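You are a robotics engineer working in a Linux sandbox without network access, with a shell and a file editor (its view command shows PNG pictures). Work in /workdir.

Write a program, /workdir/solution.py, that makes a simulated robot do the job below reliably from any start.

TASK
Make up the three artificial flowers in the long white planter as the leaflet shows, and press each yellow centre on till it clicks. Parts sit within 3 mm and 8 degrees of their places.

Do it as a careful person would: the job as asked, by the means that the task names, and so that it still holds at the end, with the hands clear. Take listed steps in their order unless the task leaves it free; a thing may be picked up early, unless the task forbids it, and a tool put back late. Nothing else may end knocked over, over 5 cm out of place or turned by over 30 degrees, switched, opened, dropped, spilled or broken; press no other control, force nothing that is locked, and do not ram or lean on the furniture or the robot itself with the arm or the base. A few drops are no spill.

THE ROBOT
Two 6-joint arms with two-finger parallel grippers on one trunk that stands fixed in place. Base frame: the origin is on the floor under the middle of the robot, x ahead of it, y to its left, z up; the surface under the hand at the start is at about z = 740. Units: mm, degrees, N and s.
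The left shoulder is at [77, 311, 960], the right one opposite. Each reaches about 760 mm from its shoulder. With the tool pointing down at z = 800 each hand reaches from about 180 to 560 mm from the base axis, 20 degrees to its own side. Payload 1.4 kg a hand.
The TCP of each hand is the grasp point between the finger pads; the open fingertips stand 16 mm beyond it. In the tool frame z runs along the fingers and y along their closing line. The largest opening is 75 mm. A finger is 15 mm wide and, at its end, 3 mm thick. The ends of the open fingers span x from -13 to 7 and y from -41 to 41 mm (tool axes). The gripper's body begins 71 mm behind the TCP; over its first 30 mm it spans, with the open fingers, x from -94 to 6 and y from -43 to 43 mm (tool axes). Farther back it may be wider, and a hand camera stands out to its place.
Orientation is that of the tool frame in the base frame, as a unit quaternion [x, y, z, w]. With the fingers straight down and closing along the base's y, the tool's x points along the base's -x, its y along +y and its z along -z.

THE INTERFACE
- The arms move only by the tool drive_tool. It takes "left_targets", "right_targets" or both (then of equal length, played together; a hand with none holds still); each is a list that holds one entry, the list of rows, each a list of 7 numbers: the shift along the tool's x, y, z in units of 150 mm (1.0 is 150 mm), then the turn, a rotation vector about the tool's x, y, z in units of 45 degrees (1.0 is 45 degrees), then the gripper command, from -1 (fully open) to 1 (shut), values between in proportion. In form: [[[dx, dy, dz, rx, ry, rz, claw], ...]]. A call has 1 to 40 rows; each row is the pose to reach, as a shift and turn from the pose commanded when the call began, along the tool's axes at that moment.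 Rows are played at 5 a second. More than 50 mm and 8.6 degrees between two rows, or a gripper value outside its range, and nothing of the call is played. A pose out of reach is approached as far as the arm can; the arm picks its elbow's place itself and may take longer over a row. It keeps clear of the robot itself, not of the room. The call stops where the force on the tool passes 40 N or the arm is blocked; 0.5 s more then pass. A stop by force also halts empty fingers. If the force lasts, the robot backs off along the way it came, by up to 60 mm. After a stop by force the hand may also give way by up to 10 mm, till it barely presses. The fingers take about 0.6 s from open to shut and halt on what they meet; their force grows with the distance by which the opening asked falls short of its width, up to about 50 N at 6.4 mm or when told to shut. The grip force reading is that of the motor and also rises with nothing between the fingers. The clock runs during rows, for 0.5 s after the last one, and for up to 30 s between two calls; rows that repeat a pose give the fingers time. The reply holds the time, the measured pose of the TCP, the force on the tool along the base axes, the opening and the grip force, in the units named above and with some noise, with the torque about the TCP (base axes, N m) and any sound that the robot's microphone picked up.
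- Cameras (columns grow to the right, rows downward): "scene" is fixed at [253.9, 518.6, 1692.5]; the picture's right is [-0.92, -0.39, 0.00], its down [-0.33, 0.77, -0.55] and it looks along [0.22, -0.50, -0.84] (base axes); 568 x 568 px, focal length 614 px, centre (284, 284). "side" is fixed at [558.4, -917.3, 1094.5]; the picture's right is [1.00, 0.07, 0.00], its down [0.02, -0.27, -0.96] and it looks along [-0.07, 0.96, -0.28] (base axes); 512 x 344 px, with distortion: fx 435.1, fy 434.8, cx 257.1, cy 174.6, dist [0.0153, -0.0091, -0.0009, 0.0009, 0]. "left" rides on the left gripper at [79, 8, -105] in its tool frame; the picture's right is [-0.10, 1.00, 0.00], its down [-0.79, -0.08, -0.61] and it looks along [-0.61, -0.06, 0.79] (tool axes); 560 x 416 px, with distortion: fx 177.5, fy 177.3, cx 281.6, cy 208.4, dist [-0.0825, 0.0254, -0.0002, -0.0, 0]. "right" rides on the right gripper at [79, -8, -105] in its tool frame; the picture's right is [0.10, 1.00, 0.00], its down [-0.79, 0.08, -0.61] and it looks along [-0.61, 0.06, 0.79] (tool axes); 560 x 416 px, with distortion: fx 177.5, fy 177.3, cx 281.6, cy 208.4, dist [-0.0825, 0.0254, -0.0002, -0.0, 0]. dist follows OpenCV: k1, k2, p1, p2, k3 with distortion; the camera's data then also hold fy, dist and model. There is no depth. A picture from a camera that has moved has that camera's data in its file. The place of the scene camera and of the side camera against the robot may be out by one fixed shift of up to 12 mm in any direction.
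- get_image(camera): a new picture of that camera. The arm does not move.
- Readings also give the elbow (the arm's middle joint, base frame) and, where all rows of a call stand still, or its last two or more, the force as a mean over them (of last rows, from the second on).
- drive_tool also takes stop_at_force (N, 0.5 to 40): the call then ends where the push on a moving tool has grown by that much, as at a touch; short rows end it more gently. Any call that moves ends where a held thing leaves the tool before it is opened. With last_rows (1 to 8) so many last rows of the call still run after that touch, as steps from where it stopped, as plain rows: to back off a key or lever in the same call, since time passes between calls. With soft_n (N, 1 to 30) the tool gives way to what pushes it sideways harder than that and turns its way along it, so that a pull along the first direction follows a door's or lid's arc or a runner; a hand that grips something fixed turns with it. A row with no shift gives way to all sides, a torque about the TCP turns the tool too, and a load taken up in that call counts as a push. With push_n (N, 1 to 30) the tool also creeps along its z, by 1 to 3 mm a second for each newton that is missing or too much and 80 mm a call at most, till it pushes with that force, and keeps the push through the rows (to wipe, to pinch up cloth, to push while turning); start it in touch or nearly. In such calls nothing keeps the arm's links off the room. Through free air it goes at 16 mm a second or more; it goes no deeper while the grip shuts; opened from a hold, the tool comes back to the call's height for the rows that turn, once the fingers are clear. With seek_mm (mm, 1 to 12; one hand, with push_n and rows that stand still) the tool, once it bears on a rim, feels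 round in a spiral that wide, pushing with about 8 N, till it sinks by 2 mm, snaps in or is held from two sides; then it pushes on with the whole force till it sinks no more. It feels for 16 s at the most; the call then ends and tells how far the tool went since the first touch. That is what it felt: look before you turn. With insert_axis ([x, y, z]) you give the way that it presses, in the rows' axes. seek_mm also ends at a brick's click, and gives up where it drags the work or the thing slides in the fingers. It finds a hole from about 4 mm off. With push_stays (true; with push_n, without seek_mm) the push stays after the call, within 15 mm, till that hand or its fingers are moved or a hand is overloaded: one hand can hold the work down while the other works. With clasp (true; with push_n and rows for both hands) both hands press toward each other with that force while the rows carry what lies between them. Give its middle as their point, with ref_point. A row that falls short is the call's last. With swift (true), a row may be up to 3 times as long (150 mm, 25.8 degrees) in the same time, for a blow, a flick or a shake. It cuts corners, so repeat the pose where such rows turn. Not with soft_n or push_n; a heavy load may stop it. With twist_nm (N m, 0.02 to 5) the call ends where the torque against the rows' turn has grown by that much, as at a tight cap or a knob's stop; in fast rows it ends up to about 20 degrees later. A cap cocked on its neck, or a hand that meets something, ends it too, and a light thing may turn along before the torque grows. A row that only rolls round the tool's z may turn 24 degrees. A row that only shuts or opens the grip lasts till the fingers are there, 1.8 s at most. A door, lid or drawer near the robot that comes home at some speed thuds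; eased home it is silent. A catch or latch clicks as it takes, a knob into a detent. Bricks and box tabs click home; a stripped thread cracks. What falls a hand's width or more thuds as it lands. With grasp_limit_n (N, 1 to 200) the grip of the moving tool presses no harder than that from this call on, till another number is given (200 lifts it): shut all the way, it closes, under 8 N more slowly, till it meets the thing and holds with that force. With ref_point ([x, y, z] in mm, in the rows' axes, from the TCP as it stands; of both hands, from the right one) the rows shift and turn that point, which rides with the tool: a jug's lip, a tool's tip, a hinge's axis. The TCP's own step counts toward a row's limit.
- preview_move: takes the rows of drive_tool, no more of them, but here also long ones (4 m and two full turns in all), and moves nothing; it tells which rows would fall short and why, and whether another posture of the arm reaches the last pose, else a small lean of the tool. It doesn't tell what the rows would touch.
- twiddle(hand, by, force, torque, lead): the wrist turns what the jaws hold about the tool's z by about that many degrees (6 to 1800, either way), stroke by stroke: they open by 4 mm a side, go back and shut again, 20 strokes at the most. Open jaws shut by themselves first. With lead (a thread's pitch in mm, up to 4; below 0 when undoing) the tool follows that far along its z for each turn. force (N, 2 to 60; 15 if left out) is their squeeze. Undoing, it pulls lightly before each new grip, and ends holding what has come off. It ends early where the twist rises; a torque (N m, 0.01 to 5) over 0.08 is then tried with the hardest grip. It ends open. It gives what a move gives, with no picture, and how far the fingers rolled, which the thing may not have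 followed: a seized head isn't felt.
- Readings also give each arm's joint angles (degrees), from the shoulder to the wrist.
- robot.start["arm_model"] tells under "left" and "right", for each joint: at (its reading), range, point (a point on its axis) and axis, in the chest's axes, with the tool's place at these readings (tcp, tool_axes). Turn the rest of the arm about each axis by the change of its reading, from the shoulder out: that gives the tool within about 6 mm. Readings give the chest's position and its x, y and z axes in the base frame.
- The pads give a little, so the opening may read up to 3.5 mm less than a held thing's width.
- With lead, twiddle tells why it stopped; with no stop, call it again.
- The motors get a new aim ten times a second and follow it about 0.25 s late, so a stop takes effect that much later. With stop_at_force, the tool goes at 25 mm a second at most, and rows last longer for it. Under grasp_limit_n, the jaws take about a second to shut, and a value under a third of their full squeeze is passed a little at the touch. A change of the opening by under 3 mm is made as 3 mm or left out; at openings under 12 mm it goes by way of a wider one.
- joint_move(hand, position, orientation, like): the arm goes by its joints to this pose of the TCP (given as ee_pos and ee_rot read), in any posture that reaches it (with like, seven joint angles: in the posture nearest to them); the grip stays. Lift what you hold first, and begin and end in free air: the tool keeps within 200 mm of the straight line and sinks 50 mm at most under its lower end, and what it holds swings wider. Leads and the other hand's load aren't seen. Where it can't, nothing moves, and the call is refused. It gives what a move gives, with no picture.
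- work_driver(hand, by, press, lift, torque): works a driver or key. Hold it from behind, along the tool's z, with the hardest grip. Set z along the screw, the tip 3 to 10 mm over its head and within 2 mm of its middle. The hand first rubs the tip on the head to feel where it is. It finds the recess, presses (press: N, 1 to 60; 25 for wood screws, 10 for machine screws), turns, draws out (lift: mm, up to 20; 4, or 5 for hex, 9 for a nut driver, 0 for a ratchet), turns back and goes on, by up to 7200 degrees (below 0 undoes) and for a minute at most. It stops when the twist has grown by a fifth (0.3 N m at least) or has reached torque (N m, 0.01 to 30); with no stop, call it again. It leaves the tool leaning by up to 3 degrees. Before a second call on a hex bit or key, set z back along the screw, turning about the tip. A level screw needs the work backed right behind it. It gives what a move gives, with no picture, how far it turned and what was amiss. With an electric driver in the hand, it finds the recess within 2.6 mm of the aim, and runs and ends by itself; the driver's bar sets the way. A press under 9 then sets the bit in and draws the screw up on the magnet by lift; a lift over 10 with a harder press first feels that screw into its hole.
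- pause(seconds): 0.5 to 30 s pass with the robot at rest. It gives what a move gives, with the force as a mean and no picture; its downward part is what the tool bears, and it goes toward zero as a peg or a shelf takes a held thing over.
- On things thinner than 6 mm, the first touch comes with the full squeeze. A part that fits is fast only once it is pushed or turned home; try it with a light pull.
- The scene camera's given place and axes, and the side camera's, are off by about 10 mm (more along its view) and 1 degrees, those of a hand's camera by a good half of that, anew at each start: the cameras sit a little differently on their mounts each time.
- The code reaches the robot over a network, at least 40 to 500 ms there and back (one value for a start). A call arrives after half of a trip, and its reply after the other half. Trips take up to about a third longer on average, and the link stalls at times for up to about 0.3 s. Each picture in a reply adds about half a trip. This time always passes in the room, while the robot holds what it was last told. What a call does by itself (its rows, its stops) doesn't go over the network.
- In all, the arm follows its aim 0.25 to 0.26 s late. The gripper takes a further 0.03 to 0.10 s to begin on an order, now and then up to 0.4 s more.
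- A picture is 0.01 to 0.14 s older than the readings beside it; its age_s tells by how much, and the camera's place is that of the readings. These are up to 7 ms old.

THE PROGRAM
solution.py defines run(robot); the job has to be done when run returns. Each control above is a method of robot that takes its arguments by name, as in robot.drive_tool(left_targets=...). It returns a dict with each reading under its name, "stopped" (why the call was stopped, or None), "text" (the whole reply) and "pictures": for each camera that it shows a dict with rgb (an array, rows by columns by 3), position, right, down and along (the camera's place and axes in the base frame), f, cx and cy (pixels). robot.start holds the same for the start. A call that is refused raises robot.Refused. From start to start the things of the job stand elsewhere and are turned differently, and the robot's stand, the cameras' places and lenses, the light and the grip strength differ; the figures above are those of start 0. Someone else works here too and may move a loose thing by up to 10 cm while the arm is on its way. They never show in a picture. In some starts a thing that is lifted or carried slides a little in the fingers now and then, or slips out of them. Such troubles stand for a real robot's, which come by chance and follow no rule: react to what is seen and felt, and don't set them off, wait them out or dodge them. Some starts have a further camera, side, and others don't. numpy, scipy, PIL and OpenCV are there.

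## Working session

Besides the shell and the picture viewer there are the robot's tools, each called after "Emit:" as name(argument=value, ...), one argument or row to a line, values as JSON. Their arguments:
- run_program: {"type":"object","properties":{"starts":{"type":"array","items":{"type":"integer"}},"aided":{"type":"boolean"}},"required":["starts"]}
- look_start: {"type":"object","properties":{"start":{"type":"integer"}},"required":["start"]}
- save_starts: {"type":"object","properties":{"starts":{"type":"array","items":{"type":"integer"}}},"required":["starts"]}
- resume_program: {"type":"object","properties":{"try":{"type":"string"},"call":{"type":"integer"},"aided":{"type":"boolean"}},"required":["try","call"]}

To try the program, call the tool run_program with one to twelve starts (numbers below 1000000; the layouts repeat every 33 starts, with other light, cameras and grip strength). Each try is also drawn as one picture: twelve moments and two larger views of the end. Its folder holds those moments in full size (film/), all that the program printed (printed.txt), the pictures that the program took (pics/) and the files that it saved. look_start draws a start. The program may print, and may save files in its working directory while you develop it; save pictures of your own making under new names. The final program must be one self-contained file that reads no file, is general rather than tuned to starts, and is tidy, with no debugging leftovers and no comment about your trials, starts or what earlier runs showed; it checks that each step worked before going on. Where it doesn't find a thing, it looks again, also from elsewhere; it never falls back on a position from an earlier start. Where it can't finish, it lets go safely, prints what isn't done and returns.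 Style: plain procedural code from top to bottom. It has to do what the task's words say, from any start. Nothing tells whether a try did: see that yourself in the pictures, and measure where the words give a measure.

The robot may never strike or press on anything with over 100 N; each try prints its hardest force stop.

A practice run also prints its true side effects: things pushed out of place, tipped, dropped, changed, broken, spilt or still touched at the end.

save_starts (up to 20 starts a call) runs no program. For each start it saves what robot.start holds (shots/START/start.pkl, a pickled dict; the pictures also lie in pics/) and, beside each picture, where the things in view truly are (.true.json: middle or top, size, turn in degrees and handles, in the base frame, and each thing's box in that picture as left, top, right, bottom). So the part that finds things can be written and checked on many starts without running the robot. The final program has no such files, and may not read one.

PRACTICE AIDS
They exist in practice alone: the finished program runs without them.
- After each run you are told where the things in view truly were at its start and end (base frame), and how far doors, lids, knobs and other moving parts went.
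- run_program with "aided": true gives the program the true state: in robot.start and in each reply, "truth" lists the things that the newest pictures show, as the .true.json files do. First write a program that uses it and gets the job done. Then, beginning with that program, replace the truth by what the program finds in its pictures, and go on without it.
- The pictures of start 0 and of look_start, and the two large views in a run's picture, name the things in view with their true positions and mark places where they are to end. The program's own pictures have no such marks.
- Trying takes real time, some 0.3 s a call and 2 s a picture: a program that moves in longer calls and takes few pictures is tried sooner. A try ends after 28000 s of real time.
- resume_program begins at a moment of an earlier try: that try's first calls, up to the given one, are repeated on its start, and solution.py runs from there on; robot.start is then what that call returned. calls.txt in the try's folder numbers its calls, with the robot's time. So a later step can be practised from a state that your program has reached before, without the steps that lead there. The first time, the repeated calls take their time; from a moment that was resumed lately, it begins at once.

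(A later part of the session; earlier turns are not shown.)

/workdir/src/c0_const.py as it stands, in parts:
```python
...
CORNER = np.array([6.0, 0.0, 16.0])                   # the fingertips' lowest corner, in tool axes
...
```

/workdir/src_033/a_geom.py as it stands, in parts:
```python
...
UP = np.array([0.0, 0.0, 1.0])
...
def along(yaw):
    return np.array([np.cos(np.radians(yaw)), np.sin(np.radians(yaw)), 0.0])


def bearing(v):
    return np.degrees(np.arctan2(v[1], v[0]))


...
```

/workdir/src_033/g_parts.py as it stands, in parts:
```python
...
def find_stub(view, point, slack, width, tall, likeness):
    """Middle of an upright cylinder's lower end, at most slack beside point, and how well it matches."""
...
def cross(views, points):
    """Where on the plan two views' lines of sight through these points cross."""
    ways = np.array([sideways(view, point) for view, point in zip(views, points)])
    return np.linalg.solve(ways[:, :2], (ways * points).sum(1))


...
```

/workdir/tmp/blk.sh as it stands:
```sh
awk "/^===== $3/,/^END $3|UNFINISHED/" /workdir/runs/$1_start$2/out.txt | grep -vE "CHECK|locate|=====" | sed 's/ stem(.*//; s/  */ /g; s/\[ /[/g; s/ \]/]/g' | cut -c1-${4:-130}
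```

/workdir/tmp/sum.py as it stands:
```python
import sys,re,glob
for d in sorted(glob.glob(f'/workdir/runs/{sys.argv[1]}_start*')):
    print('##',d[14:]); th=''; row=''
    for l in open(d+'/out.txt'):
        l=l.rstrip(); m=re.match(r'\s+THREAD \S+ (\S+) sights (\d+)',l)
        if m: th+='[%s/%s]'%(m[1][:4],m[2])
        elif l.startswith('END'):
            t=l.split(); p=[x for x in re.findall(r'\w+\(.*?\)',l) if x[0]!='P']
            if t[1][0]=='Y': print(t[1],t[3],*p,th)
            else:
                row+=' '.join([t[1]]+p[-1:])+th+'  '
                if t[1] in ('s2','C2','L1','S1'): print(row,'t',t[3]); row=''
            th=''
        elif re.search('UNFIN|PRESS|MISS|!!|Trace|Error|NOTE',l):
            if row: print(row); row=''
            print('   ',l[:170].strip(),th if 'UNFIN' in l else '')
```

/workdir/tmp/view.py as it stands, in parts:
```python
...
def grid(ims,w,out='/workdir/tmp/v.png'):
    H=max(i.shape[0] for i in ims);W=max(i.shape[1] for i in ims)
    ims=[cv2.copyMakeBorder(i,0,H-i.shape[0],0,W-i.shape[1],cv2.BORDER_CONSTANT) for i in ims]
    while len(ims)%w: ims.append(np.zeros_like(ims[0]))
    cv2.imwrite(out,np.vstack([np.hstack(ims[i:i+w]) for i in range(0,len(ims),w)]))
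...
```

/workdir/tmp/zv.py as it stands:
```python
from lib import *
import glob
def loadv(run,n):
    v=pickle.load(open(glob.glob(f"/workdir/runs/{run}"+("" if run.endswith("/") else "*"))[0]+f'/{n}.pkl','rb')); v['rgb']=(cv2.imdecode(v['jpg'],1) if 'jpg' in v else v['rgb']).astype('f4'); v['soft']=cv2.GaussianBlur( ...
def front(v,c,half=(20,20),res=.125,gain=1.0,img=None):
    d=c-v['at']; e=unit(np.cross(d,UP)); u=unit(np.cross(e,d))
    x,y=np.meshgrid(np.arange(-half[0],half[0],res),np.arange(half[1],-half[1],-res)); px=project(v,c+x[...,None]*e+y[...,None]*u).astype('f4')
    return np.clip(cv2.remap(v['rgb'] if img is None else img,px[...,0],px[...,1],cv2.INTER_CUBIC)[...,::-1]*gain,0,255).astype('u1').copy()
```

```bash
cd /workdir; python tmp/sum.py 034 | grep -vE "snap|PRESS True"; grep -h CONFIRM runs/034*/out.txt | awk '{a[$3]=a[$3]" "$2} END{for(k in a) print k":"a[k]}'
```

```text
## 034_start132
s0 st(0 0 0 t0)[7.76/6]  s1 st(0 0 0 t0)[8.16/9]  s2 st(0 0 0 t0)[9.38/5]   t 148.8
C0 co(1 0 0 y1 t0)[5.96/5][8.42/8]  C1 co(1 0 0 y1 t0)[-0.2/5][7.99/8]  C2 co(0 0 0 y1 t0)[1.99/2][10.2/5]   t 346.3
L0 la(1 1 0 y0 t0)[13.2/6]  L2 la(0 0 0 y-1 t0)[12.7/3]  L1 la(0 0 0 y-1 t1)[13.8/3]   t 514.7
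S0 sm(1 0 0 y0 t0)[7.41/3]  S2 sm(0 -1 0 y-1 t0)[8.42/3]  S1 sm(0 0 0 y0 t0)[9.68/2]   t 666.3
    NOTE grasp failed Y0 
    NOTE grasp failed Y0 
Y0 767.2 st(1 1 0 t0) co(1 1 0 y1 t0) la(0 1 0 y0 t0) sm(1 0 0 y0 t0) ce(1 1 0 t0) [7.31/6]
Y2 827.9 st(0 -1 0 t0) co(0 -1 0 y1 t0) la(-1 0 0 y-1 t0) sm(-1 -1 0 y-1 t0) ce(0 -1 0 t0) [8.07/6]
Y1 888.5 st(0 0 0 t0) co(1 1 0 y2 t0) la(-1 1 0 y-1 t0) sm(0 0 0 y0 t0) ce(0 0 0 t0) [5.74/3]
## 034_start134
s0 st(1 0 0 t0)[9.33/5]  s1 st(0 0 0 t0)[10.8/6]  s2 st(0 -1 0 t0)[12.5/4]   t 140.1
C0 co(0 0 0 y1 t0)[2.46/3][14.8/6]  C1 co(-1 0 0 y0 t0)[6.74/8][11.3/16]  C2 co(0 -1 0 y4 t0)[1.50/2][10.8/5]   t 338.5
L0 la(0 1 0 y-23 t0)[11.3/7]  L2 la(0 0 0 y-1 t0)[15.0/5]  L1 la(-2 0 0 y0 t1)[10.6/4]   t 515.1
S0 sm(0 0 0 y-3 t0)[8.05/2]  S2 sm(0 -1 0 y0 t0)[7.77/3]  S1 sm(-1 0 0 y0 t0)[9.52/2]   t 665.7
Y0 732.6 st(0 0 0 t0) co(0 0 0 y2 t0) la(0 1 0 y-23 t0) sm(0 0 0 y-3 t0) ce(0 0 0 t0) [7.31/5]
Y2 782.5 st(0 -1 0 t0) co(0 -1 0 y1 t0) la(0 0 0 y-8 t0) sm(0 -1 0 y-9 t0) ce(0 -1 0 t0) [7.81/2]
Y1 843.0 st(0 -1 0 t0) co(-1 -1 0 y0 t0) la(-2 0 0 y-3 t0) sm(-1 0 0 y-2 t0) ce(0 0 0 t0) [6.24/5]
## 034_start136
s0 st(0 0 0 t0)[7.87/6]  s1 st(0 0 0 t0)[11.9/6]  s2 st(-1 -1 0 t0)[6.35/4]   t 156.8
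C0 co(0 0 0 y4 t0)[3.10/3][10.4/7]  C1 co(-1 0 0 y1 t0)[3.00/3][9.85/5]  C2 co(-1 0 0 y3 t0)[2.07/3][10.4/9]   t 354.9
    NOTE grasp failed L0 
L0 la(0 0 0 y1 t1)[11.2/6]  L2 la(-1 0 0 y-1 t0)[8.55/4]  L1 la(-1 0 0 y-2 t0)[11.0/4]   t 568.5
S0 sm(0 0 0 y-1 t1)[7.05/4]  S2 sm(-1 0 0 y0 t0)[11.6/3]  S1 sm(-1 -1 0 y0 t0)[9.21/4]   t 745.7
Y0 810.8 st(1 0 0 t0) co(1 0 0 y4 t0) la(0 0 0 y2 t0) sm(0 -1 0 y3 t0) ce(0 0 0 t0) [6.38/5]
Y2 876.5 [7.59/6]
    !! 637 drive_tool None thud, thud 
    NOTE grasp failed Y1 
    NOTE grasp failed Y1 
    NOTE grasp failed Y1 
Y1 994.1 st(0 0 0 t0) co(0 0 0 y1 t0) la(0 1 0 y1 t0) sm(0 0 0 y3 t0) ce(0 0 0 t0) [5.15/6]
## 034_start137
s0 st(-1 0 0 t0)[12.5/5]  s1 st(0 0 0 t0)[9.24/3]  s2 st(0 0 0 t0)[8.78/8]   t 158.7
C0 co(-1 0 0 y1 t0)[1.85/3][8.55/5]  C1 co(-1 0 0 y1 t0)[-0.1/3][9.11/6]  
    NOTE grasp failed C2 
C2 co(0 0 0 y7 t0)[-0.9/2][9.35/5]   t 385.0
L0 la(0 1 0 y0 t0)[14.7/7]  L2 la(0 1 0 y-1 t0)[13.0/6]  L1 la(-1 1 0 y-1 t0)[12.3/6]   t 600.5
S0 sm(-1 0 0 y-1 t0)[8.84/3]  
    NOTE watch again S2 7 
    NOTE watch again S2 -7 
    UNFINISHED S2 a small ring doesn't go on its stem [None/4][None/8][None/12]
## 034_start139
s0 st(0 0 0 t0)[8.24/5]  s1 st(0 0 0 t0)[8.51/5]  s2 st(0 0 0 t0)[8.93/4]   t 150.6
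C0 co(0 0 0 y1 t0)[3.30/3][11.9/8]  C1 co(0 0 0 y2 t0)[1.77/3][10.7/5]  C2 co(0 0 0 y1 t0)[-0.1/3][9.55/5]   t 348.4
L0 la(0 1 0 y0 t0)[12.9/5]  L2 la(0 1 0 y-1 t0)[11.9/4]  L1 la(-1 1 0 y2 t0)[14.5/4]   t 527.5
S0 sm(0 0 0 y0 t0)[8.76/3]  S2 sm(0 0 0 y-1 t0)[9.00/5]  S1 sm(0 0 0 y-1 t0)[7.88/5]   t 694.2
Y0 763.3 st(0 0 0 t0) co(0 0 0 y0 t0) la(-1 1 0 y0 t0) sm(0 0 0 y0 t0) ce(0 0 0 t0) [5.95/7]
Y2 823.9 st(0 0 0 t0) co(0 1 0 y1 t0) la(-1 1 0 y-1 t0) sm(0 0 0 y-1 t0) ce(0 0 0 t0) [6.65/6]
Y1 888.6 st(0 1 0 t0) co(-1 0 0 y2 t0) la(-1 1 0 y2 t0) sm(-1 0 0 y-1 t0) ce(0 1 0 t0) [5.18/4]
## 034_start140
s0 st(0 0 0 t0)[10.6/5]  s1 st(0 0 0 t0)[11.7/5]  s2 st(1 0 0 t0)[10.3/5]   t 177.8
C0 co(0 0 0 y0 t0)[3.33/3][8.14/5]  C1 co(0 -1 0 y0 t0)[0.79/2][11.3/7]  C2 co(1 -1 0 y0 t0)[0.77/2][11.9/5]   t 399.1
L0 la(-1 0 0 y-1 t1)[15.0/4]  L2 la(1 0 0 y-1 t0)[10.0/6]  L1 la(-1 0 0 y1 t0)[13.9/3]   t 611.1
S0 sm(0 -1 0 y0 t1)[8.03/3]  S2 sm(1 0 0 y-1 t0)[9.05/5]  S1 sm(0 0 0 y-2 t0)[8.17/6]   t 807.7
Y0 888.6 st(-1 0 0 t0) co(-1 0 0 y0 t0) la(-2 0 0 y-1 t1) sm(-1 0 0 y0 t1) ce(-1 0 0 t0) [7.53/4]
Y2 957.9 st(1 -1 0 t0) co(0 0 0 y1 t0) la(0 0 0 y-1 t0) sm(0 0 0 y-1 t0) ce(1 0 0 t0) [6.49/4]
Y1 1037.0 st(0 0 0 t0) co(0 0 0 y0 t0) la(-1 0 0 y1 t0) sm(0 0 0 y-2 t0) ce(0 0 0 t0) [6.33/5]
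## 034_start141
    NOTE shift s0 right planter 27.573748181101767 
s0 st(-1 0 0 t0)[11.0/5]  s1 st(-1 0 0 t0)[7.68/2]  s2 st(0 0 0 t0)[11.9/7]   t 150.8
C0 co(-1 0 0 y1 t0)[-0.3/3][8.35/6]  C1 co(0 0 0 y1 t0)[0.52/3][12.6/5]  C2 co(0 -1 0 y0 t0)[2.27/3][9.08/5]   t 346.6
L0 la(-1 1 0 y0 t0)[13.7/3]  L2 la(0 0 0 y0 t0)[12.6/3]  L1 la(-1 1 0 y0 t0)[17.4/9]   t 546.2
S0 sm(0 0 0 y0 t0)[9.77/7]  S2 sm(0 0 0 y-2 t0)[6.52/14]  S1 sm(-1 0 0 y12 t0)[13.7/11]   t 815.6
    NOTE grasp failed Y0 
    !! 661 drive_tool stopped in row 4 (left hand): the arm was blocked; the commanded pose is now the measured one None 
Y0 903.7 st(-1 0 0 t0) co(-2 0 0 y0 t0) la(-2 1 0 y0 t0) sm(-1 0 0 y0 t0) ce(-1 0 0 t0) [6.57/3]
Y2 961.4 st(0 0 0 t0) co(0 0 0 y0 t0) la(0 1 0 y0 t0) sm(0 0 0 y-2 t0) ce(0 0 0 t0) [7.30/3]
Y1 1024.4 st(0 0 0 t0) co(0 0 0 y0 t0) la(-1 1 0 y0 t1) sm(-1 1 0 y12 t1) ce(0 0 0 t0) [5.38/3]
## 034_start142
s0 st(1 -1 0 t0)[10.9/6]  s1 st(0 0 0 t0)[12.2/5]  s2 st(0 1 0 t0)[9.60/4]   t 166.2
C0 co(1 0 0 y2 t0)[2.72/3][16.2/5]  C1 co(0 0 0 y0 t0)[2.72/7][11.0/9]  C2 co(0 1 0 y6 t0)[0.54/3][10.7/5]   t 382.3
L0 la(0 1 0 y-1 t0)[13.5/3]  L2 la(-1 1 0 y0 t0)[14.4/4]  L1 la(-1 1 0 y-2 t0)[13.7/4]   t 583.2
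S0 sm(0 0 0 y-1 t0)[8.56/3]  S2 sm(-1 1 0 y-2 t0)[9.95/7]  S1 sm(-1 0 0 y0 t0)[7.83/3]   t 764.6
Y0 849.9 st(0 0 0 t0) co(0 0 0 y1 t0) la(0 0 0 y-1 t0) sm(0 -1 0 y-1 t0) ce(0 0 0 t0) [6.65/8]
    NOTE grasp failed Y2 
Y2 937.2 st(-1 1 0 t0) co(-1 1 0 y6 t0) la(-2 1 0 y0 t0) sm(-2 0 0 y-2 t0) ce(-1 1 0 t0) [7.95/4]
Y1 1000.6 st(0 1 0 t0) co(0 0 0 y0 t0) la(-1 1 0 y-2 t0) sm(0 0 0 y0 t0) ce(0 1 0 t0) [5.96/4]
30: 357 275 188 370 278 363 314 296 238 289 364 265 281 329 243 261 268 247 335 270 251
50: 399 431 415 391 435 511 457 411 391 626 405 386 405 403 349 413 411 410 405 438 426 426
100: 940 521 487 2666 2396 973 843 798 482 2023 1189 2380 546 567 495 1076 2698 1126 486 469 461 1263 1158 1000 752 789 1446 992 1156 981 468 751 521 1061 1483 1393 485 1150 537 1099 1335 1070 1517 486 488 1134 1297 940
200: 769 778 1025 618 673 1110 483 1198 1070 882 1016 1105 1091 811 997 640 1094 1021 606 896 1012 911 841 1143
```

```bash
cd /workdir && for a in "132 Y0" "136 Y1" "141 Y0" "142 Y2" "137 C2" "136 L0"; do set -- $a; echo "## $a"; awk "/^===== $2/,/^END $2|UNFINISHED/" runs/034_start$1/out.txt | grep -E "locate.*board|claw|lift|NOTE|!!" | sed 's/ stem(.*//; s/  */ /g; s/\[ /[/g; s/ \]/]/g' | cut -c1-150 | head -22; done
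```

```text
## 132 Y0
 locate left stem board True 0.92 [572. 302.8 -31.1] [0. -0. 0. 0.1 -0.4 0.3]
 locate left stem board True 0.90 [572.1 303.6 -31.] [0. -0. -0. 0.1 -0.2 0.2]
 claw 0 0.0 (457 284 770 y60 t0)
 claw 30 30.0 (457 286 770 y65 t0)
 lift 30.0 [2.9 0.7 32.2] w 30.0 (457 286 770 y65 t0)
 NOTE grasp failed Y0
 locate left stem board True 0.78 [572.8 303.8 -31.4] [-0. -0. -0. 0. -0.3 0.3]
 locate left stem board True 0.92 [573.1 304. -31.4] [0. -0. -0. 0.1 -0.1 0.2]
 claw 0 0.0 (457 286 770 y65 t0)
 claw 30 30.0 (457 286 770 y57 t0)
 lift 30.0 [3.5 0.6 32.6] w 30.0 (457 286 770 y57 t0)
 NOTE grasp failed Y0
 locate left stem board True 0.90 [573. 304.6 -31.3] [0. -0. -0. 0.1 -0.3 0.2]
 locate left stem board True 0.92 [573.1 304.9 -31.3] [0. -0. -0. 0.1 -0.1 0.2]
 claw 0 10.7 (457 286 770 y57 t0)
 lift 25.0 [2.4 0.8 28.] w 10.7 (460 287 798 y56 t1)
 !! 578 drive_tool None snap
 claw 19.9 19.7 (538 -123 906 y46 t2)
 lift 25.0 [0.6 -0.3 19.2] w 19.7 (538 -123 906 y46 t0)
## 136 Y1
 !! 637 drive_tool None thud, thud
 locate left stem board True 0.97 [532.5 315.8 4.2] [0.1 0.2 0.2 -0.1 -0.3 0.4]
 locate left stem board True 0.99 [531.6 317.1 4.3] [0.1 0.1 0.1 0.2 -0.3 0.3]
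 claw 0 0.0 (478 298 770 y93 t0)
 claw 30 30.0 (478 298 770 y95 t0)
 lift 30.0 [5.2 0.1 36.5] w 30.0 (478 298 770 y95 t0)
 NOTE grasp failed Y1
 locate left stem board True 0.97 [532. 316.5 4.3] [-0. 0.1 0.2 -0.1 -0.2 0.3]
 locate left stem board True 0.99 [530.7 316.5 4.3] [0. 0.1 0.1 0.2 -0.2 0.3]
 claw 0 0.0 (478 298 770 y95 t0)
 claw 30 30.0 (477 298 770 y101 t0)
 lift 30.0 [4.3 0.4 36.9] w 30.0 (477 298 770 y101 t0)
 NOTE grasp failed Y1
 locate left stem board True 0.97 [530.9 316. 4.2] [-0. 0.1 0.2 -0.1 -0.2 0.3]
 locate left stem board True 0.99 [529.8 316.9 4.3] [0. 0.1 0.1 0.1 -0.2 0.3]
 claw 0 0.0 (477 298 770 y101 t0)
 claw 30 30.0 (477 300 770 y99 t0)
 lift 30.0 [5.1 -0.4 35.3] w 30.0 (477 300 770 y99 t0)
 NOTE grasp failed Y1
 locate left stem board True 0.97 [529.8 316.6 4.] [-0. 0.1 0.2 -0. -0.2 0.3]
 locate left stem board True 0.99 [529.3 317.9 4.] [0.1 0. 0. 0.2 -0.2 0.2]
 claw 0 11.0 (477 300 770 y99 t0)
## 141 Y0
 locate left stem board True 0.82 [575. 286.2 -11.5] [0. -0.1 -0.1 0.1 -0.3 0.4]
 locate left stem board True 0.80 [573.8 287.3 -11.4] [0. -0.1 -0. 0.1 -0.2 0.3]
 claw 0 0.0 (462 237 770 y79 t0)
 claw 30 29.9 (462 237 770 y120 t0)
 lift 30.0 [4.6 -1.1 36.] w 29.9 (462 237 770 y120 t0)
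 NOTE grasp failed Y0
 locate left stem board True 0.80 [575.8 287.8 -11.3] [0. -0.1 -0.1 0.1 -0.3 0.3]
 locate left stem board True 0.84 [574.6 287.7 -11.4] [-0. -0. -0. 0.1 -0.2 0.2]
 claw 0 10.8 (462 237 770 y120 t0)
 lift 25.0 [4.3 -1. 28.8] w 10.8 (467 237 798 y121 t2)
 !! 661 drive_tool stopped in row 4 (left hand): the arm was blocked; the commanded pose is now the measured one None
 !! 663 drive_tool None snap
 claw 19.9 19.8 (517 -126 906 y90 t2)
 lift 25.0 [0.6 0.4 19.6] w 19.8 (517 -127 906 y90 t0)
## 142 Y2
 locate left stem board True 0.99 [572. 325.6 1.4] [-0.1 0. 0.1 0.1 -0.3 0.5]
 locate left stem board True 0.74 [572.8 326.1 1.3] [0. -0. 0.1 0.2 -0.2 0.3]
 claw 0 0.0 (481 393 770 y91 t0)
 claw 30 29.9 (481 393 770 y87 t0)
 lift 30.0 [3.2 1. 34.8] w 29.9 (481 393 770 y87 t0)
 NOTE grasp failed Y2
 locate left stem board True 0.95 [572.3 326. 1.3] [-0. -0. -0. 0.2 -0.2 0.3]
 locate left stem board True 0.84 [570.5 325.9 1.5] [0. 0. 0. 0.2 -0.2 0.4]
 claw 0 10.5 (481 393 770 y87 t0)
 lift 25.0 [3.7 1.3 29.4] w 10.5 (485 394 800 y86 t0)
 !! 615 drive_tool None snap
 claw 19.9 19.7 (538 15 906 y53 t2)
 lift 25.0 [0.1 -0.8 26.4] w 19.7 (540 13 906 y53 t0)
## 137 C2
 locate left stem board True 0.66 [585.1 283. 6.9] [-0.1 0. 0. 0.1 -0.4 0.5]
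 locate left stem board True 0.66 [586.4 283.3 6.6] [-0. 0.1 0.1 -0.1 -0.2 0.3]
 claw 0 0.0 (555 347 772 y7 t0)
 claw 30 29.9 (554 348 772 y14 t0)
 lift 30.0 [4.1 1. 34.1] w 29.9 (554 348 772 y14 t0)
 NOTE grasp failed C2
 locate left stem board True 0.66 [584.6 283.4 7.] [0. -0. 0. 0.1 -0.3 0.3]
 locate left stem board True 0.66 [585.6 283.3 6.7] [-0. 0.1 0. -0. -0.2 0.2]
 claw 0 11.6 (554 348 772 y14 t0)
 lift 25.0 [1.8 0.6 28.] w 11.6 (556 349 799 y15 t1)
 lift -40.6 [0.2 -0.5 -39.] w 11.6 (525 12 841 y16 t1)
 claw 21.5 21.8 (525 12 841 y16 t1)
 lift 25.0 [1.2 -0.7 26.4] w 21.8 (526 10 839 y16 t0)
## 136 L0
 locate right ring board True 0.55 [569.5 -308.5 1.8] [0. 0.2 0.3 0.3 -0.3 0.3]
 locate right ring board True 0.51 [572.8 -309.4 1.5] [0. 0.2 0.2 0. -0.3 0.3]
 claw 0 49.4 (585 -239 756 y90 t0)
 claw 66 66.4 (584 -238 757 y91 t6)
 lift 30.0 [1.4 -1. 30.4] w 66.4 (584 -239 756 y91 t0)
 NOTE grasp failed L0
 locate right ring board True 0.54 [569.6 -310.2 1.2] [0. 0.2 0.2 0.3 -0.2 0.3]
 locate right ring board True 0.49 [572.1 -310. 1.1] [-0. 0.1 0.1 0. -0.2 0.3]
 claw 0 56.2 (584 -239 756 y91 t0)
 lift 25.0 [1.5 -0.2 24.7] w 56.2 (587 -241 781 y92 t0)
 claw 64.4 64.1 (525 -102 891 y114 t2)
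 lift 25.0 [-0.2 -0.9 27.1] w 64.1 (527 -101 887 y114 t1)
```

```bash
cd /workdir && bash tmp/blk.sh 034 136 Y2 170; bash tmp/blk.sh 034 134 L0 170; bash tmp/blk.sh 034 134 Y2 170;  bash tmp/blk.sh 034 141 S1 170
```

```text
 claw 0 11.0 (474 368 770 y93 t0)
 lift 25.0 [4.3 1.1 30.6] w 11.0 (478 369 802 y93 t1)
 1 miss [-4.1 -0.2] h 18.9 twist [1.3 2.8 -0.2] stems 0.87 0.94 match [2.83 1.62] neck 2.1 1.10 side 1.4 -4.1 (540 38 933 y60 t3)
 2 miss [-0.4 0.2] h 15.7 twist [1.2 1.7 0.3] stems 0.87 0.92 match [2.72 1.67] neck 2.1 1.00 (537 38 930 y60 t2)
 3 miss [-0.6 0.] h 15.9 twist [1.2 1.7 0.3] stems 0.89 0.92 match [2.75 1.63] neck 2.1 1.00 (537 38 930 y60 t2)
 4 miss [-0.4 -0.4] h 15.6 twist [1.2 1.7 0.3] stems 0.86 0.92 match [2.62 1.62] neck 2.1 1.00 (536 38 930 y60 t2)
 5 miss [-0.5 -0.3] h 15.7 twist [1.2 1.7 0.3] stems 0.89 0.90 match [2.6 1.66] neck 2.1 1.00 (537 38 930 y60 t2)
 6 miss [0. 0.3] h 15.4 twist [1.3 1.6 0.4] stems 0.86 0.91 match [2.69 1.56] neck 2.1 1.00 (536 38 930 y60 t2)
 aligned 15.442581885048185
 dip 25.4 [-1.6 1. -23.] (535 39 907 y60 t1)
 THREAD Y2 7.599681191337822 sights 6
 !! 622 drive_tool None snap
 PRESS True (533 40 906 y60 t2)
 claw 19.9 18.8 (533 40 906 y60 t2)
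 lift 25.0 [-0. -0.2 23.1] w 18.8 (532 39 929 y58 t1)
 CONFIRM 296 30
END Y2 t 876.5 P(530 -31 y-92)
 claw 0 55.4 (542 -251 756 y96 t0)
 lift 25.0 [3.5 0.2 28.1] w 55.4 (547 -253 785 y75 t6)
 1 miss [-5.4 1.4] h 13.9 twist [-1. 2.3 -0.] stems 0.89 0.90 match 0.72 neck 13.4 0.61 side -3.7 -2.6 (527 -117 924 y83 t7)
 2 miss [-1.5 1.5] h 11.6 twist [-1.1 1.2 -0.6] stems 0.87 0.87 match 0.68 neck 13.4 1.00 (523 -116 921 y83 t7)
 3 miss [-0.5 0.1] h 11.7 twist [-1.4 1. -0.8] stems 0.87 0.89 match 0.75 neck 13.4 1.00 (522 -115 921 y83 t7)
 4 miss [-0.6 0.1] h 11.9 twist [-1.4 1. -0.8] stems 0.86 0.88 match 0.75 neck 13.4 1.00 (522 -115 921 y83 t7)
 5 miss [-0.7 0.] h 12.2 twist [-1.4 1. -0.7] stems 0.89 0.87 match 0.72 neck 13.4 1.00 (522 -115 921 y83 t7)
 6 miss [0.5 0.4] h 11.0 twist [-1.3 0.7 -0.8] stems 0.87 0.88 match 0.66 neck 13.4 1.00 (521 -116 921 y83 t7)
 7 miss [-0.1 0.2] h 11.7 twist [-1.3 0.9 -0.8] stems 0.86 0.88 match 0.71 neck 13.4 1.00 (522 -115 921 y83 t7)
 aligned 11.664437302701913
 dip 24.7 [-2.3 -0.8 -23.] (519 -116 898 y83 t8)
 THREAD L0 11.348239646120078 sights 7
 dip 11.7 [0.1 -0. -9.8] (520 -116 889 y83 t8)
 claw 64.4 64.3 (520 -116 889 y83 t8)
 lift 25.0 [0.8 0.7 26.1] w 64.3 (522 -115 887 y83 t0)
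 CONFIRM 618 200
END L0 t 398.3 st(0 0 0 t0) co(0 0 0 y2 t0) la(0 1 0 y-23 t0) P(534 -47 y-100)
 claw 0 11.2 (480 328 770 y113 t0)
 lift 25.0 [3.9 -0.1 27.9] w 11.2 (484 328 799 y113 t3)
 1 miss [-4. 1.] h 18.0 twist [1.5 2.7 -0.1] stems 0.78 0.96 match [3.11 2.46] neck 1.4 1.29 side 2.7 -3.4 (552 20 933 y59 t3)
 2 miss [-0.2 -0.1] h 14.1 twist [1.1 1.5 0.3] stems 0.79 0.97 match [3.41 2.69] neck 1.4 1.00 (548 21 929 y59 t3)
 aligned 14.106175833896259
 dip 24.1 [-1.7 0.5 -21.9] (546 22 907 y59 t4)
 THREAD Y2 7.816702855337212 sights 2
 !! 609 drive_tool None snap
 PRESS True (545 23 906 y59 t4)
 claw 19.9 20.1 (545 23 906 y59 t4)
 lift 25.0 [0.4 0. 26.2] w 20.1 (546 21 906 y56 t0)
 CONFIRM 278 30
END Y2 t 782.5 st(0 -1 0 t0) co(0 -1 0 y1 t0) la(0 0 0 y-8 t0) sm(0 -1 0 y-9 t0) ce(0 -1 0 t0) P(534 -47 y-100)
 claw 0 37.4 (489 -246 757 y92 t0)
 lift 25.0 [1. -0.5 24.5] w 37.4 (489 -245 781 y92 t1)
 1 miss [-6.3 -2.6] h 15.6 twist [-1.4 2.8 0.1] stems 0.90 0.86 match 0.73 neck 4.0 3.68 side -2.0 -0.9 (524 -54 948 y88 t3)
 2 miss [-1.5 0.3] h 12.2 twist [-0.7 1.3 -0.1] stems 0.90 0.96 match 0.71 neck 4.0 1.00 (519 -56 945 y88 t2)
 3 miss [-0.4 -0.5] h 12.1 twist [-0.8 1.1 -0.3] stems 0.89 0.96 match 0.74 neck 4.0 1.00 (518 -56 945 y88 t2)
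 4 miss [0.1 -0.2] h 11.6 twist [-0.7 1. -0.3] stems 0.92 0.96 match 0.69 neck 4.0 1.00 (517 -56 945 y88 t2)
 aligned 11.576794882426384
 dip 21.6 [6.7 3.2 -10.9] (524 -53 934 y88 t2)
 dip -13.0 [-2.7 -0.8 12.9] (521 -54 946 y88 t2)
 5 miss [-0. -0.7] h 12.7 twist [-1. 1.7 -0.3] stems 0.88 0.93 match 0.71 neck 4.0 1.00 (521 -54 946 y88 t2)
 6 miss [0.3 -0.3] h 12.3 twist [-0.9 1.5 -0.3] stems 0.90 0.93 match 0.69 neck 4.0 1.00 (521 -54 946 y88 t2)
 aligned 12.341650939372016
 dip 22.3 [4.6 2.8 -12.2] (526 -52 934 y88 t2)
 dip -13.0 [0. -1.3 12.6] (525 -52 946 y88 t3)
 7 miss [-8.1 -3.9] h 13.6 twist [-1.3 2.2 -0.2] stems 0.87 0.94 match 0.69 neck 4.0 1.00 (525 -52 946 y88 t3)
 8 miss [-0.1 0.9] h 7.4 twist [-0.3 0.7 0.] stems 0.89 0.94 match 0.64 neck 4.0 1.00 (518 -57 940 y88 t1)
 dip -5.4 [0.1 0.2 6.7] (518 -57 947 y88 t2)
 9 miss [0.3 -0.4] h 14.5 twist [-0.9 1.2 -0.3] stems 0.89 0.93 match 0.75 neck 4.0 1.00 (517 -56 947 y88 t2)
 aligned 14.529650387366473
 dip 24.5 [5.7 3.1 -13.9] (523 -53 934 y88 t2)
 dip -13.0 [-1.6 -1.4 11.5] (521 -53 945 y88 t2)
 10 miss [0.9 -0.7] h 11.3 twist [-1. 1.6 -0.2] stems 0.87 0.90 match 0.67 neck 4.0 1.00 (521 -53 945 y88 t2)
 11 miss [-0.1 0.5] h 11.5 twist [-0.7 1.8 0.2] stems 0.88 0.91 match 0.67 neck 4.0 1.00 (522 -55 945 y88 t2)
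 aligned 11.542572349515467
 dip 21.5 [2.4 1.4 -25.3] (524 -53 920 y88 t1)
 THREAD S1 13.718011171035982 sights 11
 claw 46.6 47.2 (524 -53 920 y88 t1)
 lift 25.0 [-0.1 -0.3 21.2] w 47.2 (519 -57 917 y100 t0)
 CONFIRM 405 50
END S1 t 815.6 st(-1 0 0 t0) co(-1 0 0 y0 t0) la(-2 1 0 y0 t0) sm(-1 0 0 y12 t0) P(520 -57 y-92)
```

```bash
cd /workdir/tmp && cat lib.py | head -30; cat > t50.py <<'E'
from zv import *
import re
np.set_printoptions(precision=1,suppress=True,linewidth=200)
for run in sys.argv[1:]:
  for d in sorted(glob.glob(f'/workdir/runs/{run}_start*')):
    r=d[14:]+'/'; row=r[4:]
    for tag in ('C0','C1','C2','Y0','Y2','Y1'):
        n=sorted(int(x.split('_a')[-1][:-4]) for x in glob.glob(d+f'/{tag}_a*.pkl'))
        if not n: continue
        V=[loadv(r,f'{tag}_{c}{n[min(1,len(n)-1)]}') for c in 'aw']
        tcp,ax=V[0]['tcp'],V[0]['tool']; c=tcp+ax@CORNER; p=c-9*UP
        shape=(13.0,3.5,leafy) if tag[0]=='C' else (12.,5.,golden)
        P,M=zip(*[find_stub(v,p,s,*shape) for v,s in zip(V,(1.6,10))])
        pl=cross(V,P); f=along(bearing(ax[:,2]))
        row+='  %s %4.1f %4.1f'%(tag,(c[:2]-pl)@f[:2],c[2]-P[0][2])
    print(row)
E
python t50.py 032 034
```

```text
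import sys,pickle,time
for f in('a_geom','c0_const','b_see','d_move','e_look','f_glide','g_parts','h_steps'): exec(open(f'/workdir/src/{f}.py').read())
from view import grid
np.set_printoptions(linewidth=200,suppress=True,precision=2)
class Fake:
    def __init__(s,start): s.start=start
    def get_image(s,camera): return {'pictures':{camera:s.pic}}
start100/  C0 -4.5  6.0  C1 -5.3  5.0  C2 -0.0  5.2  Y0 -6.0  6.8  Y2 -1.4  5.2  Y1 -4.2  5.5
start102/  C0 -9.4  6.5  C1 -3.4  7.5  C2  2.5 10.0  Y0 -4.0  7.5  Y2  1.2  7.2  Y1 -6.9  6.5
start105/  C0 -6.0  7.8  C1 -6.6  7.0  C2  2.2  9.8  Y0 -3.3  7.8  Y2  0.3  7.8  Y1 -4.7  6.5
start109/  C0 -3.4  7.5  C1 -1.2  9.0  C2 -1.1  8.2
start112/  C0 -1.7 10.0  C1 -3.1  8.2  C2  1.0  7.2  Y0 -2.3  8.5  Y2 -0.8  5.2  Y1 -2.6  7.5
start116/  C0 -4.8  6.0  C1 -7.8  6.0  C2  1.0  7.5  Y0 -6.2  5.8  Y2  1.4  5.2  Y1 -3.8  6.0
start119/  C0 -6.9  7.0  C1 -2.0  9.0  C2 -1.1  8.5  Y0 -6.6  7.2  Y2  0.7  4.8  Y1 -5.2  6.8
start124/  C0 -5.3  7.8  C1 -6.6  6.0  C2  0.5  5.5  Y0 -6.8  7.5  Y2  0.2  6.8  Y1 -4.2  7.0
start132/  C0 -6.6  7.2  C1 -5.6  8.8  C2 -2.7 10.2  Y0 -5.8 10.8  Y2  2.5  9.5  Y1 -3.0  8.5
start134/  C0 -3.1  8.8  C1 -5.5 10.8  C2 -0.6 10.0  Y0 -4.2  9.2  Y2  0.2  5.8  Y1 -3.6  7.0
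start136/  C0 -2.1 11.0  C1 -3.8  8.2  C2 -0.4  9.0  Y0 -5.2  7.0  Y2  1.8  4.5  Y1 -4.5  6.0
start137/  C0 -4.4 12.0  C1 -3.2  9.0  C2  5.6 11.2
start139/  C0 -4.9 10.0  C1 -4.1 10.0  C2  2.0  9.5  Y0 -5.0 10.5  Y2 -0.8  8.5  Y1 -2.3  8.5
start140/  C0 -3.0  9.5  C1 -4.2  6.5  C2  1.6  7.8  Y0 -5.1  8.5  Y2  2.2  8.5  Y1 -4.9  9.0
start141/  C0 -3.7 10.2  C1 -4.1  9.2  C2 -0.5 10.2  Y0 -5.2 10.0  Y2 -0.7 10.0  Y1 -4.2 10.8
start142/  C0 -3.5 12.0  C1 -3.4  9.8  C2 -1.7 10.0  Y0 -5.8  9.8  Y2  0.4  8.8  Y1 -4.6  7.8
```

```bash
cd /workdir/tmp && cat fz3.py; cat > t51.py <<'E'
from zv import *
ims=[]
for n in sys.argv[2:]:
    r,tag=n.split(':'); r+='/'; d='/workdir/runs/'+r
    i=sorted(int(x.split('_a')[-1][:-4]) for x in glob.glob(d+f'/{tag}_a*.pkl'))[-1]
    V=[loadv(r,f'{tag}_{c}{i}') for c in 'aw']
    c=V[0]['tcp']+V[0]['tool']@CORNER
    for v in V:
        im=front(v,c-3*UP,(26,26),.2,1.0); im=(255*(im/255.)**.6).astype('u1'); cv2.putText(im,r[-4:]+tag,(5,15),0,.5,(0,255,255),1); cv2.drawMarker(im,(130,115),(0,0,255),0,8); ims.append(im)
grid(ims,int(sys.argv[1]))
E
python t51.py 6 034_start136:Y0 034_start136:Y2 034_start136:Y1 034_start132:Y0 034_start132:Y2 034_start134:Y2 032_start116:Y0 032_start116:Y2 034_start141:Y1
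```

```text
from zv import *
ims=[]; hx,hy,dz,res=map(float,sys.argv[2].split(','))
for a in sys.argv[3:]:
    if ':' in a: run,a=a.split(':'); run+='/'
    v=loadv(run,a); w=loadv(run,a.replace('_w','_a'))
    im=front(v,w['tcp']+w['tool']@CORNER-[0,0,dz],(hx,hy),res); im=(255*(im/255.)**.6).astype('u1'); cv2.putText(im,run[4:]+a,(5,15),0,.5,(0,255,255),1); ims.append(im)
grid(ims,int(sys.argv[1]))
```

View /workdir/tmp/v.png

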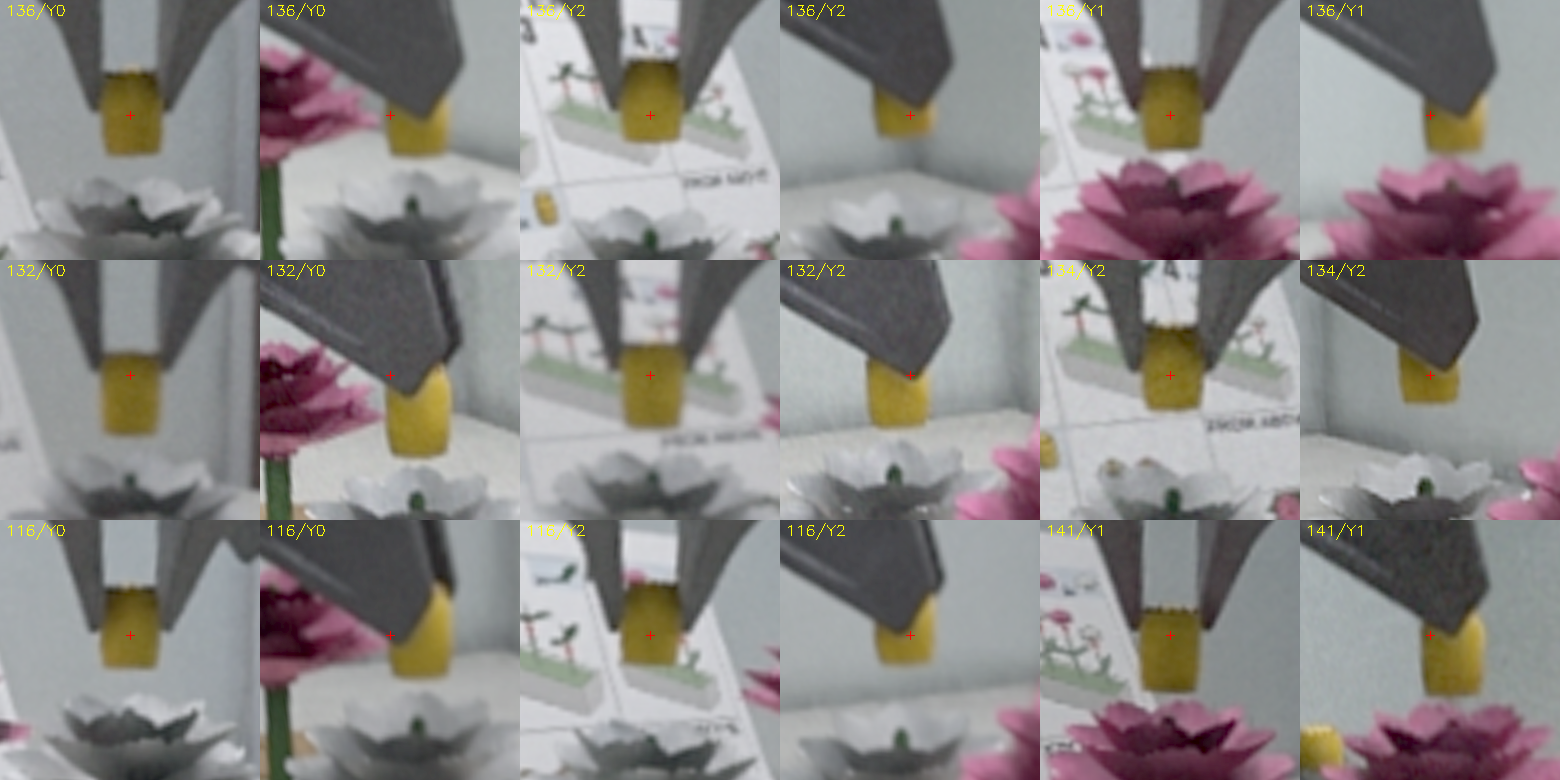

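```bash
cd /workdir/tmp && cat > t52.py <<'E'
from zv import *
ims=[]
for n in sys.argv[2:]:
    r,tag=n.split(':'); r+='/'; d='/workdir/runs/'+r
    i=sorted(int(x.split('_a')[-1][:-4]) for x in glob.glob(d+f'/{tag}_a*.pkl'))[-1]
    V=[loadv(r,f'{tag}_{c}{i}') for c in 'aw']
    c=V[0]['tcp']+V[0]['tool']@CORNER
    for v in V:
        im=front(v,c-3*UP,(40,28),.2,1.0); im=(255*(im/255.)**.6).astype('u1'); cv2.putText(im,r[-4:]+tag,(5,15),0,.5,(0,255,255),1); cv2.drawMarker(im,(200,125),(0,0,255),0,8); ims.append(im)
grid(ims,int(sys.argv[1]))
E
python t52.py 4 034_start134:L0 034_start134:L2 034_start136:L0 034_start134:L1 034_start141:S1 034_start141:S2 034_start137:S2 034_start137:S0; bash blk.sh 034 137 S2 150 | head -8;  bash blk.sh 034 141 S2 150 | head -40
```

```text
 claw 0 37.4 (498 -311 757 y90 t0)
 lift 25.0 [2.8 0.1 25.8] w 37.4 (501 -310 783 y89 t1)
 1 NOT SEEN stems 0.54 0.66 match 0.84 neck -13.0 -0.29 side -0.7 2.5 (533 14 928 y158 t3)
 dip -6.0 [0.4 -0.3 5.9] (533 15 934 y158 t3)
 2 NOT SEEN stems 0.53 0.64 match 0.79 neck 0.0 0.04 (533 15 934 y158 t3)
 dip -6.0 [0.3 0.6 5.5] (533 15 939 y158 t4)
 3 NOT SEEN stems 0.48 0.63 match 0.8 neck -13.0 -0.05 (533 15 939 y158 t4)
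 dip -6.0 [0.3 -0.3 2.6] (533 15 942 y158 t4)
 claw 0 37.1 (490 -318 757 y93 t0)
 lift 25.0 [2.2 0.1 25.7] w 37.1 (494 -316 783 y91 t1)
 1 miss [-6.9 -5.5] h 15.5 twist [-1.5 2.7 0.1] stems 0.66 0.75 match 0.73 neck 1.8 3.63 side 0.7 2.2 (528 20 929 y146 t2)
 2 miss [0.2 0.1] h 5.5 twist [-0.5 0.6 -0.2] stems 0.67 0.85 match 0.69 neck 1.8 1.00 (520 14 919 y147 t1)
 aligned 5.549196756379388
 dip 15.5 [2.5 1. -5.4] (523 16 914 y146 t1)
 dip -13.0 [-0.2 0.1 8.2] (523 16 921 y146 t1)
 3 miss [-2.6 -0.4] h 8.5 twist [-0.8 1.1 -0.1] stems 0.72 0.84 match 0.75 neck 1.8 1.00 (523 16 921 y146 t1)
 dip -6.4 [-0. 0.6 5.7] (523 16 927 y146 t1)
 4 miss [0.5 0.7] h 12.3 twist [-0.9 0.9 -0.4] stems 0.66 0.83 match 0.75 neck 1.8 1.00 (520 15 925 y147 t1)
 5 miss [0.2 0.1] h 12.7 twist [-1. 0.9 -0.5] stems 0.68 0.82 match 0.73 neck 1.8 1.00 (521 15 926 y147 t1)
 aligned 12.744718562986122
 dip 22.7 [2.2 2.1 -11.7] (523 17 914 y147 t0)
 dip -13.0 [1.2 -0.6 13.7] (524 18 927 y147 t1)
 6 miss [-3.4 -3.2] h 14.4 twist [-1.5 1.6 -0.4] stems 0.65 0.83 match 0.78 neck 1.8 1.00 (524 18 927 y147 t1)
 7 miss [0.5 -0.4] h 11.5 twist [-0.8 0.6 -0.4] stems 0.66 0.83 match 0.75 neck 1.8 1.00 (520 15 924 y147 t0)
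 aligned 11.478156473306058
 dip 21.5 [3.4 2.7 -10.7] (523 17 914 y147 t0)
 dip -13.0 [0.1 -0.2 11.1] (524 17 924 y147 t1)
 8 miss [-3.4 -3.] h 11.2 twist [-1.2 1.3 -0.4] stems 0.68 0.83 match 0.74 neck 1.8 1.00 (524 17 924 y147 t1)
 dip -5.2 [-0.3 0.4 4.] (524 17 928 y146 t1)
 9 miss [-0.8 -0.3] h 12.6 twist [-0.7 0.9 -0.3] stems 0.65 0.79 match 0.72 neck 1.8 1.00 (521 15 926 y146 t1)
 10 miss [-0.7 -0.4] h 12.7 twist [-0.7 0.9 -0.2] stems 0.64 0.79 match 0.72 neck 1.8 1.00 (521 15 926 y146 t1)
 11 miss [0.1 0.8] h 11.7 twist [-0.5 0.5 -0.1] stems 0.67 0.80 match 0.75 neck 1.8 1.00 (520 13 925 y146 t1)
 12 miss [-0. 0.9] h 11.8 twist [-0.5 0.6 -0.1] stems 0.67 0.79 match 0.74 neck 1.8 1.00 (520 13 925 y146 t1)
 13 miss [-0. 0.9] h 12.0 twist [-0.5 0.6 -0.1] stems 0.66 0.79 match 0.75 neck 1.8 1.00 (520 14 925 y146 t1)
 14 miss [-0.4 0.7] h 12.4 twist [-0.5 0.7 -0.1] stems 0.66 0.79 match 0.75 neck 1.8 1.00 (520 14 925 y146 t1)
 aligned 12.365948548560596
 dip 22.4 [-1.4 -0.8 -18.9] (519 13 907 y146 t2)
 THREAD S2 6.524985335451902 sights 14
 dip 3.5 [-0.2 0.3 -0.2] (519 13 906 y146 t2)
 claw 46.6 47.2 (519 13 906 y146 t2)
 lift 25.0 [0.1 0. 20.3] w 47.2 (522 13 897 y146 t0)
 CONFIRM 410 50
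END S2 t 718.0 st(0 0 0 t0) co(0 0 0 y0 t0) la(0 1 0 y0 t0) sm(0 0 0 y-2 t0) P(520 -57 y-92)
```

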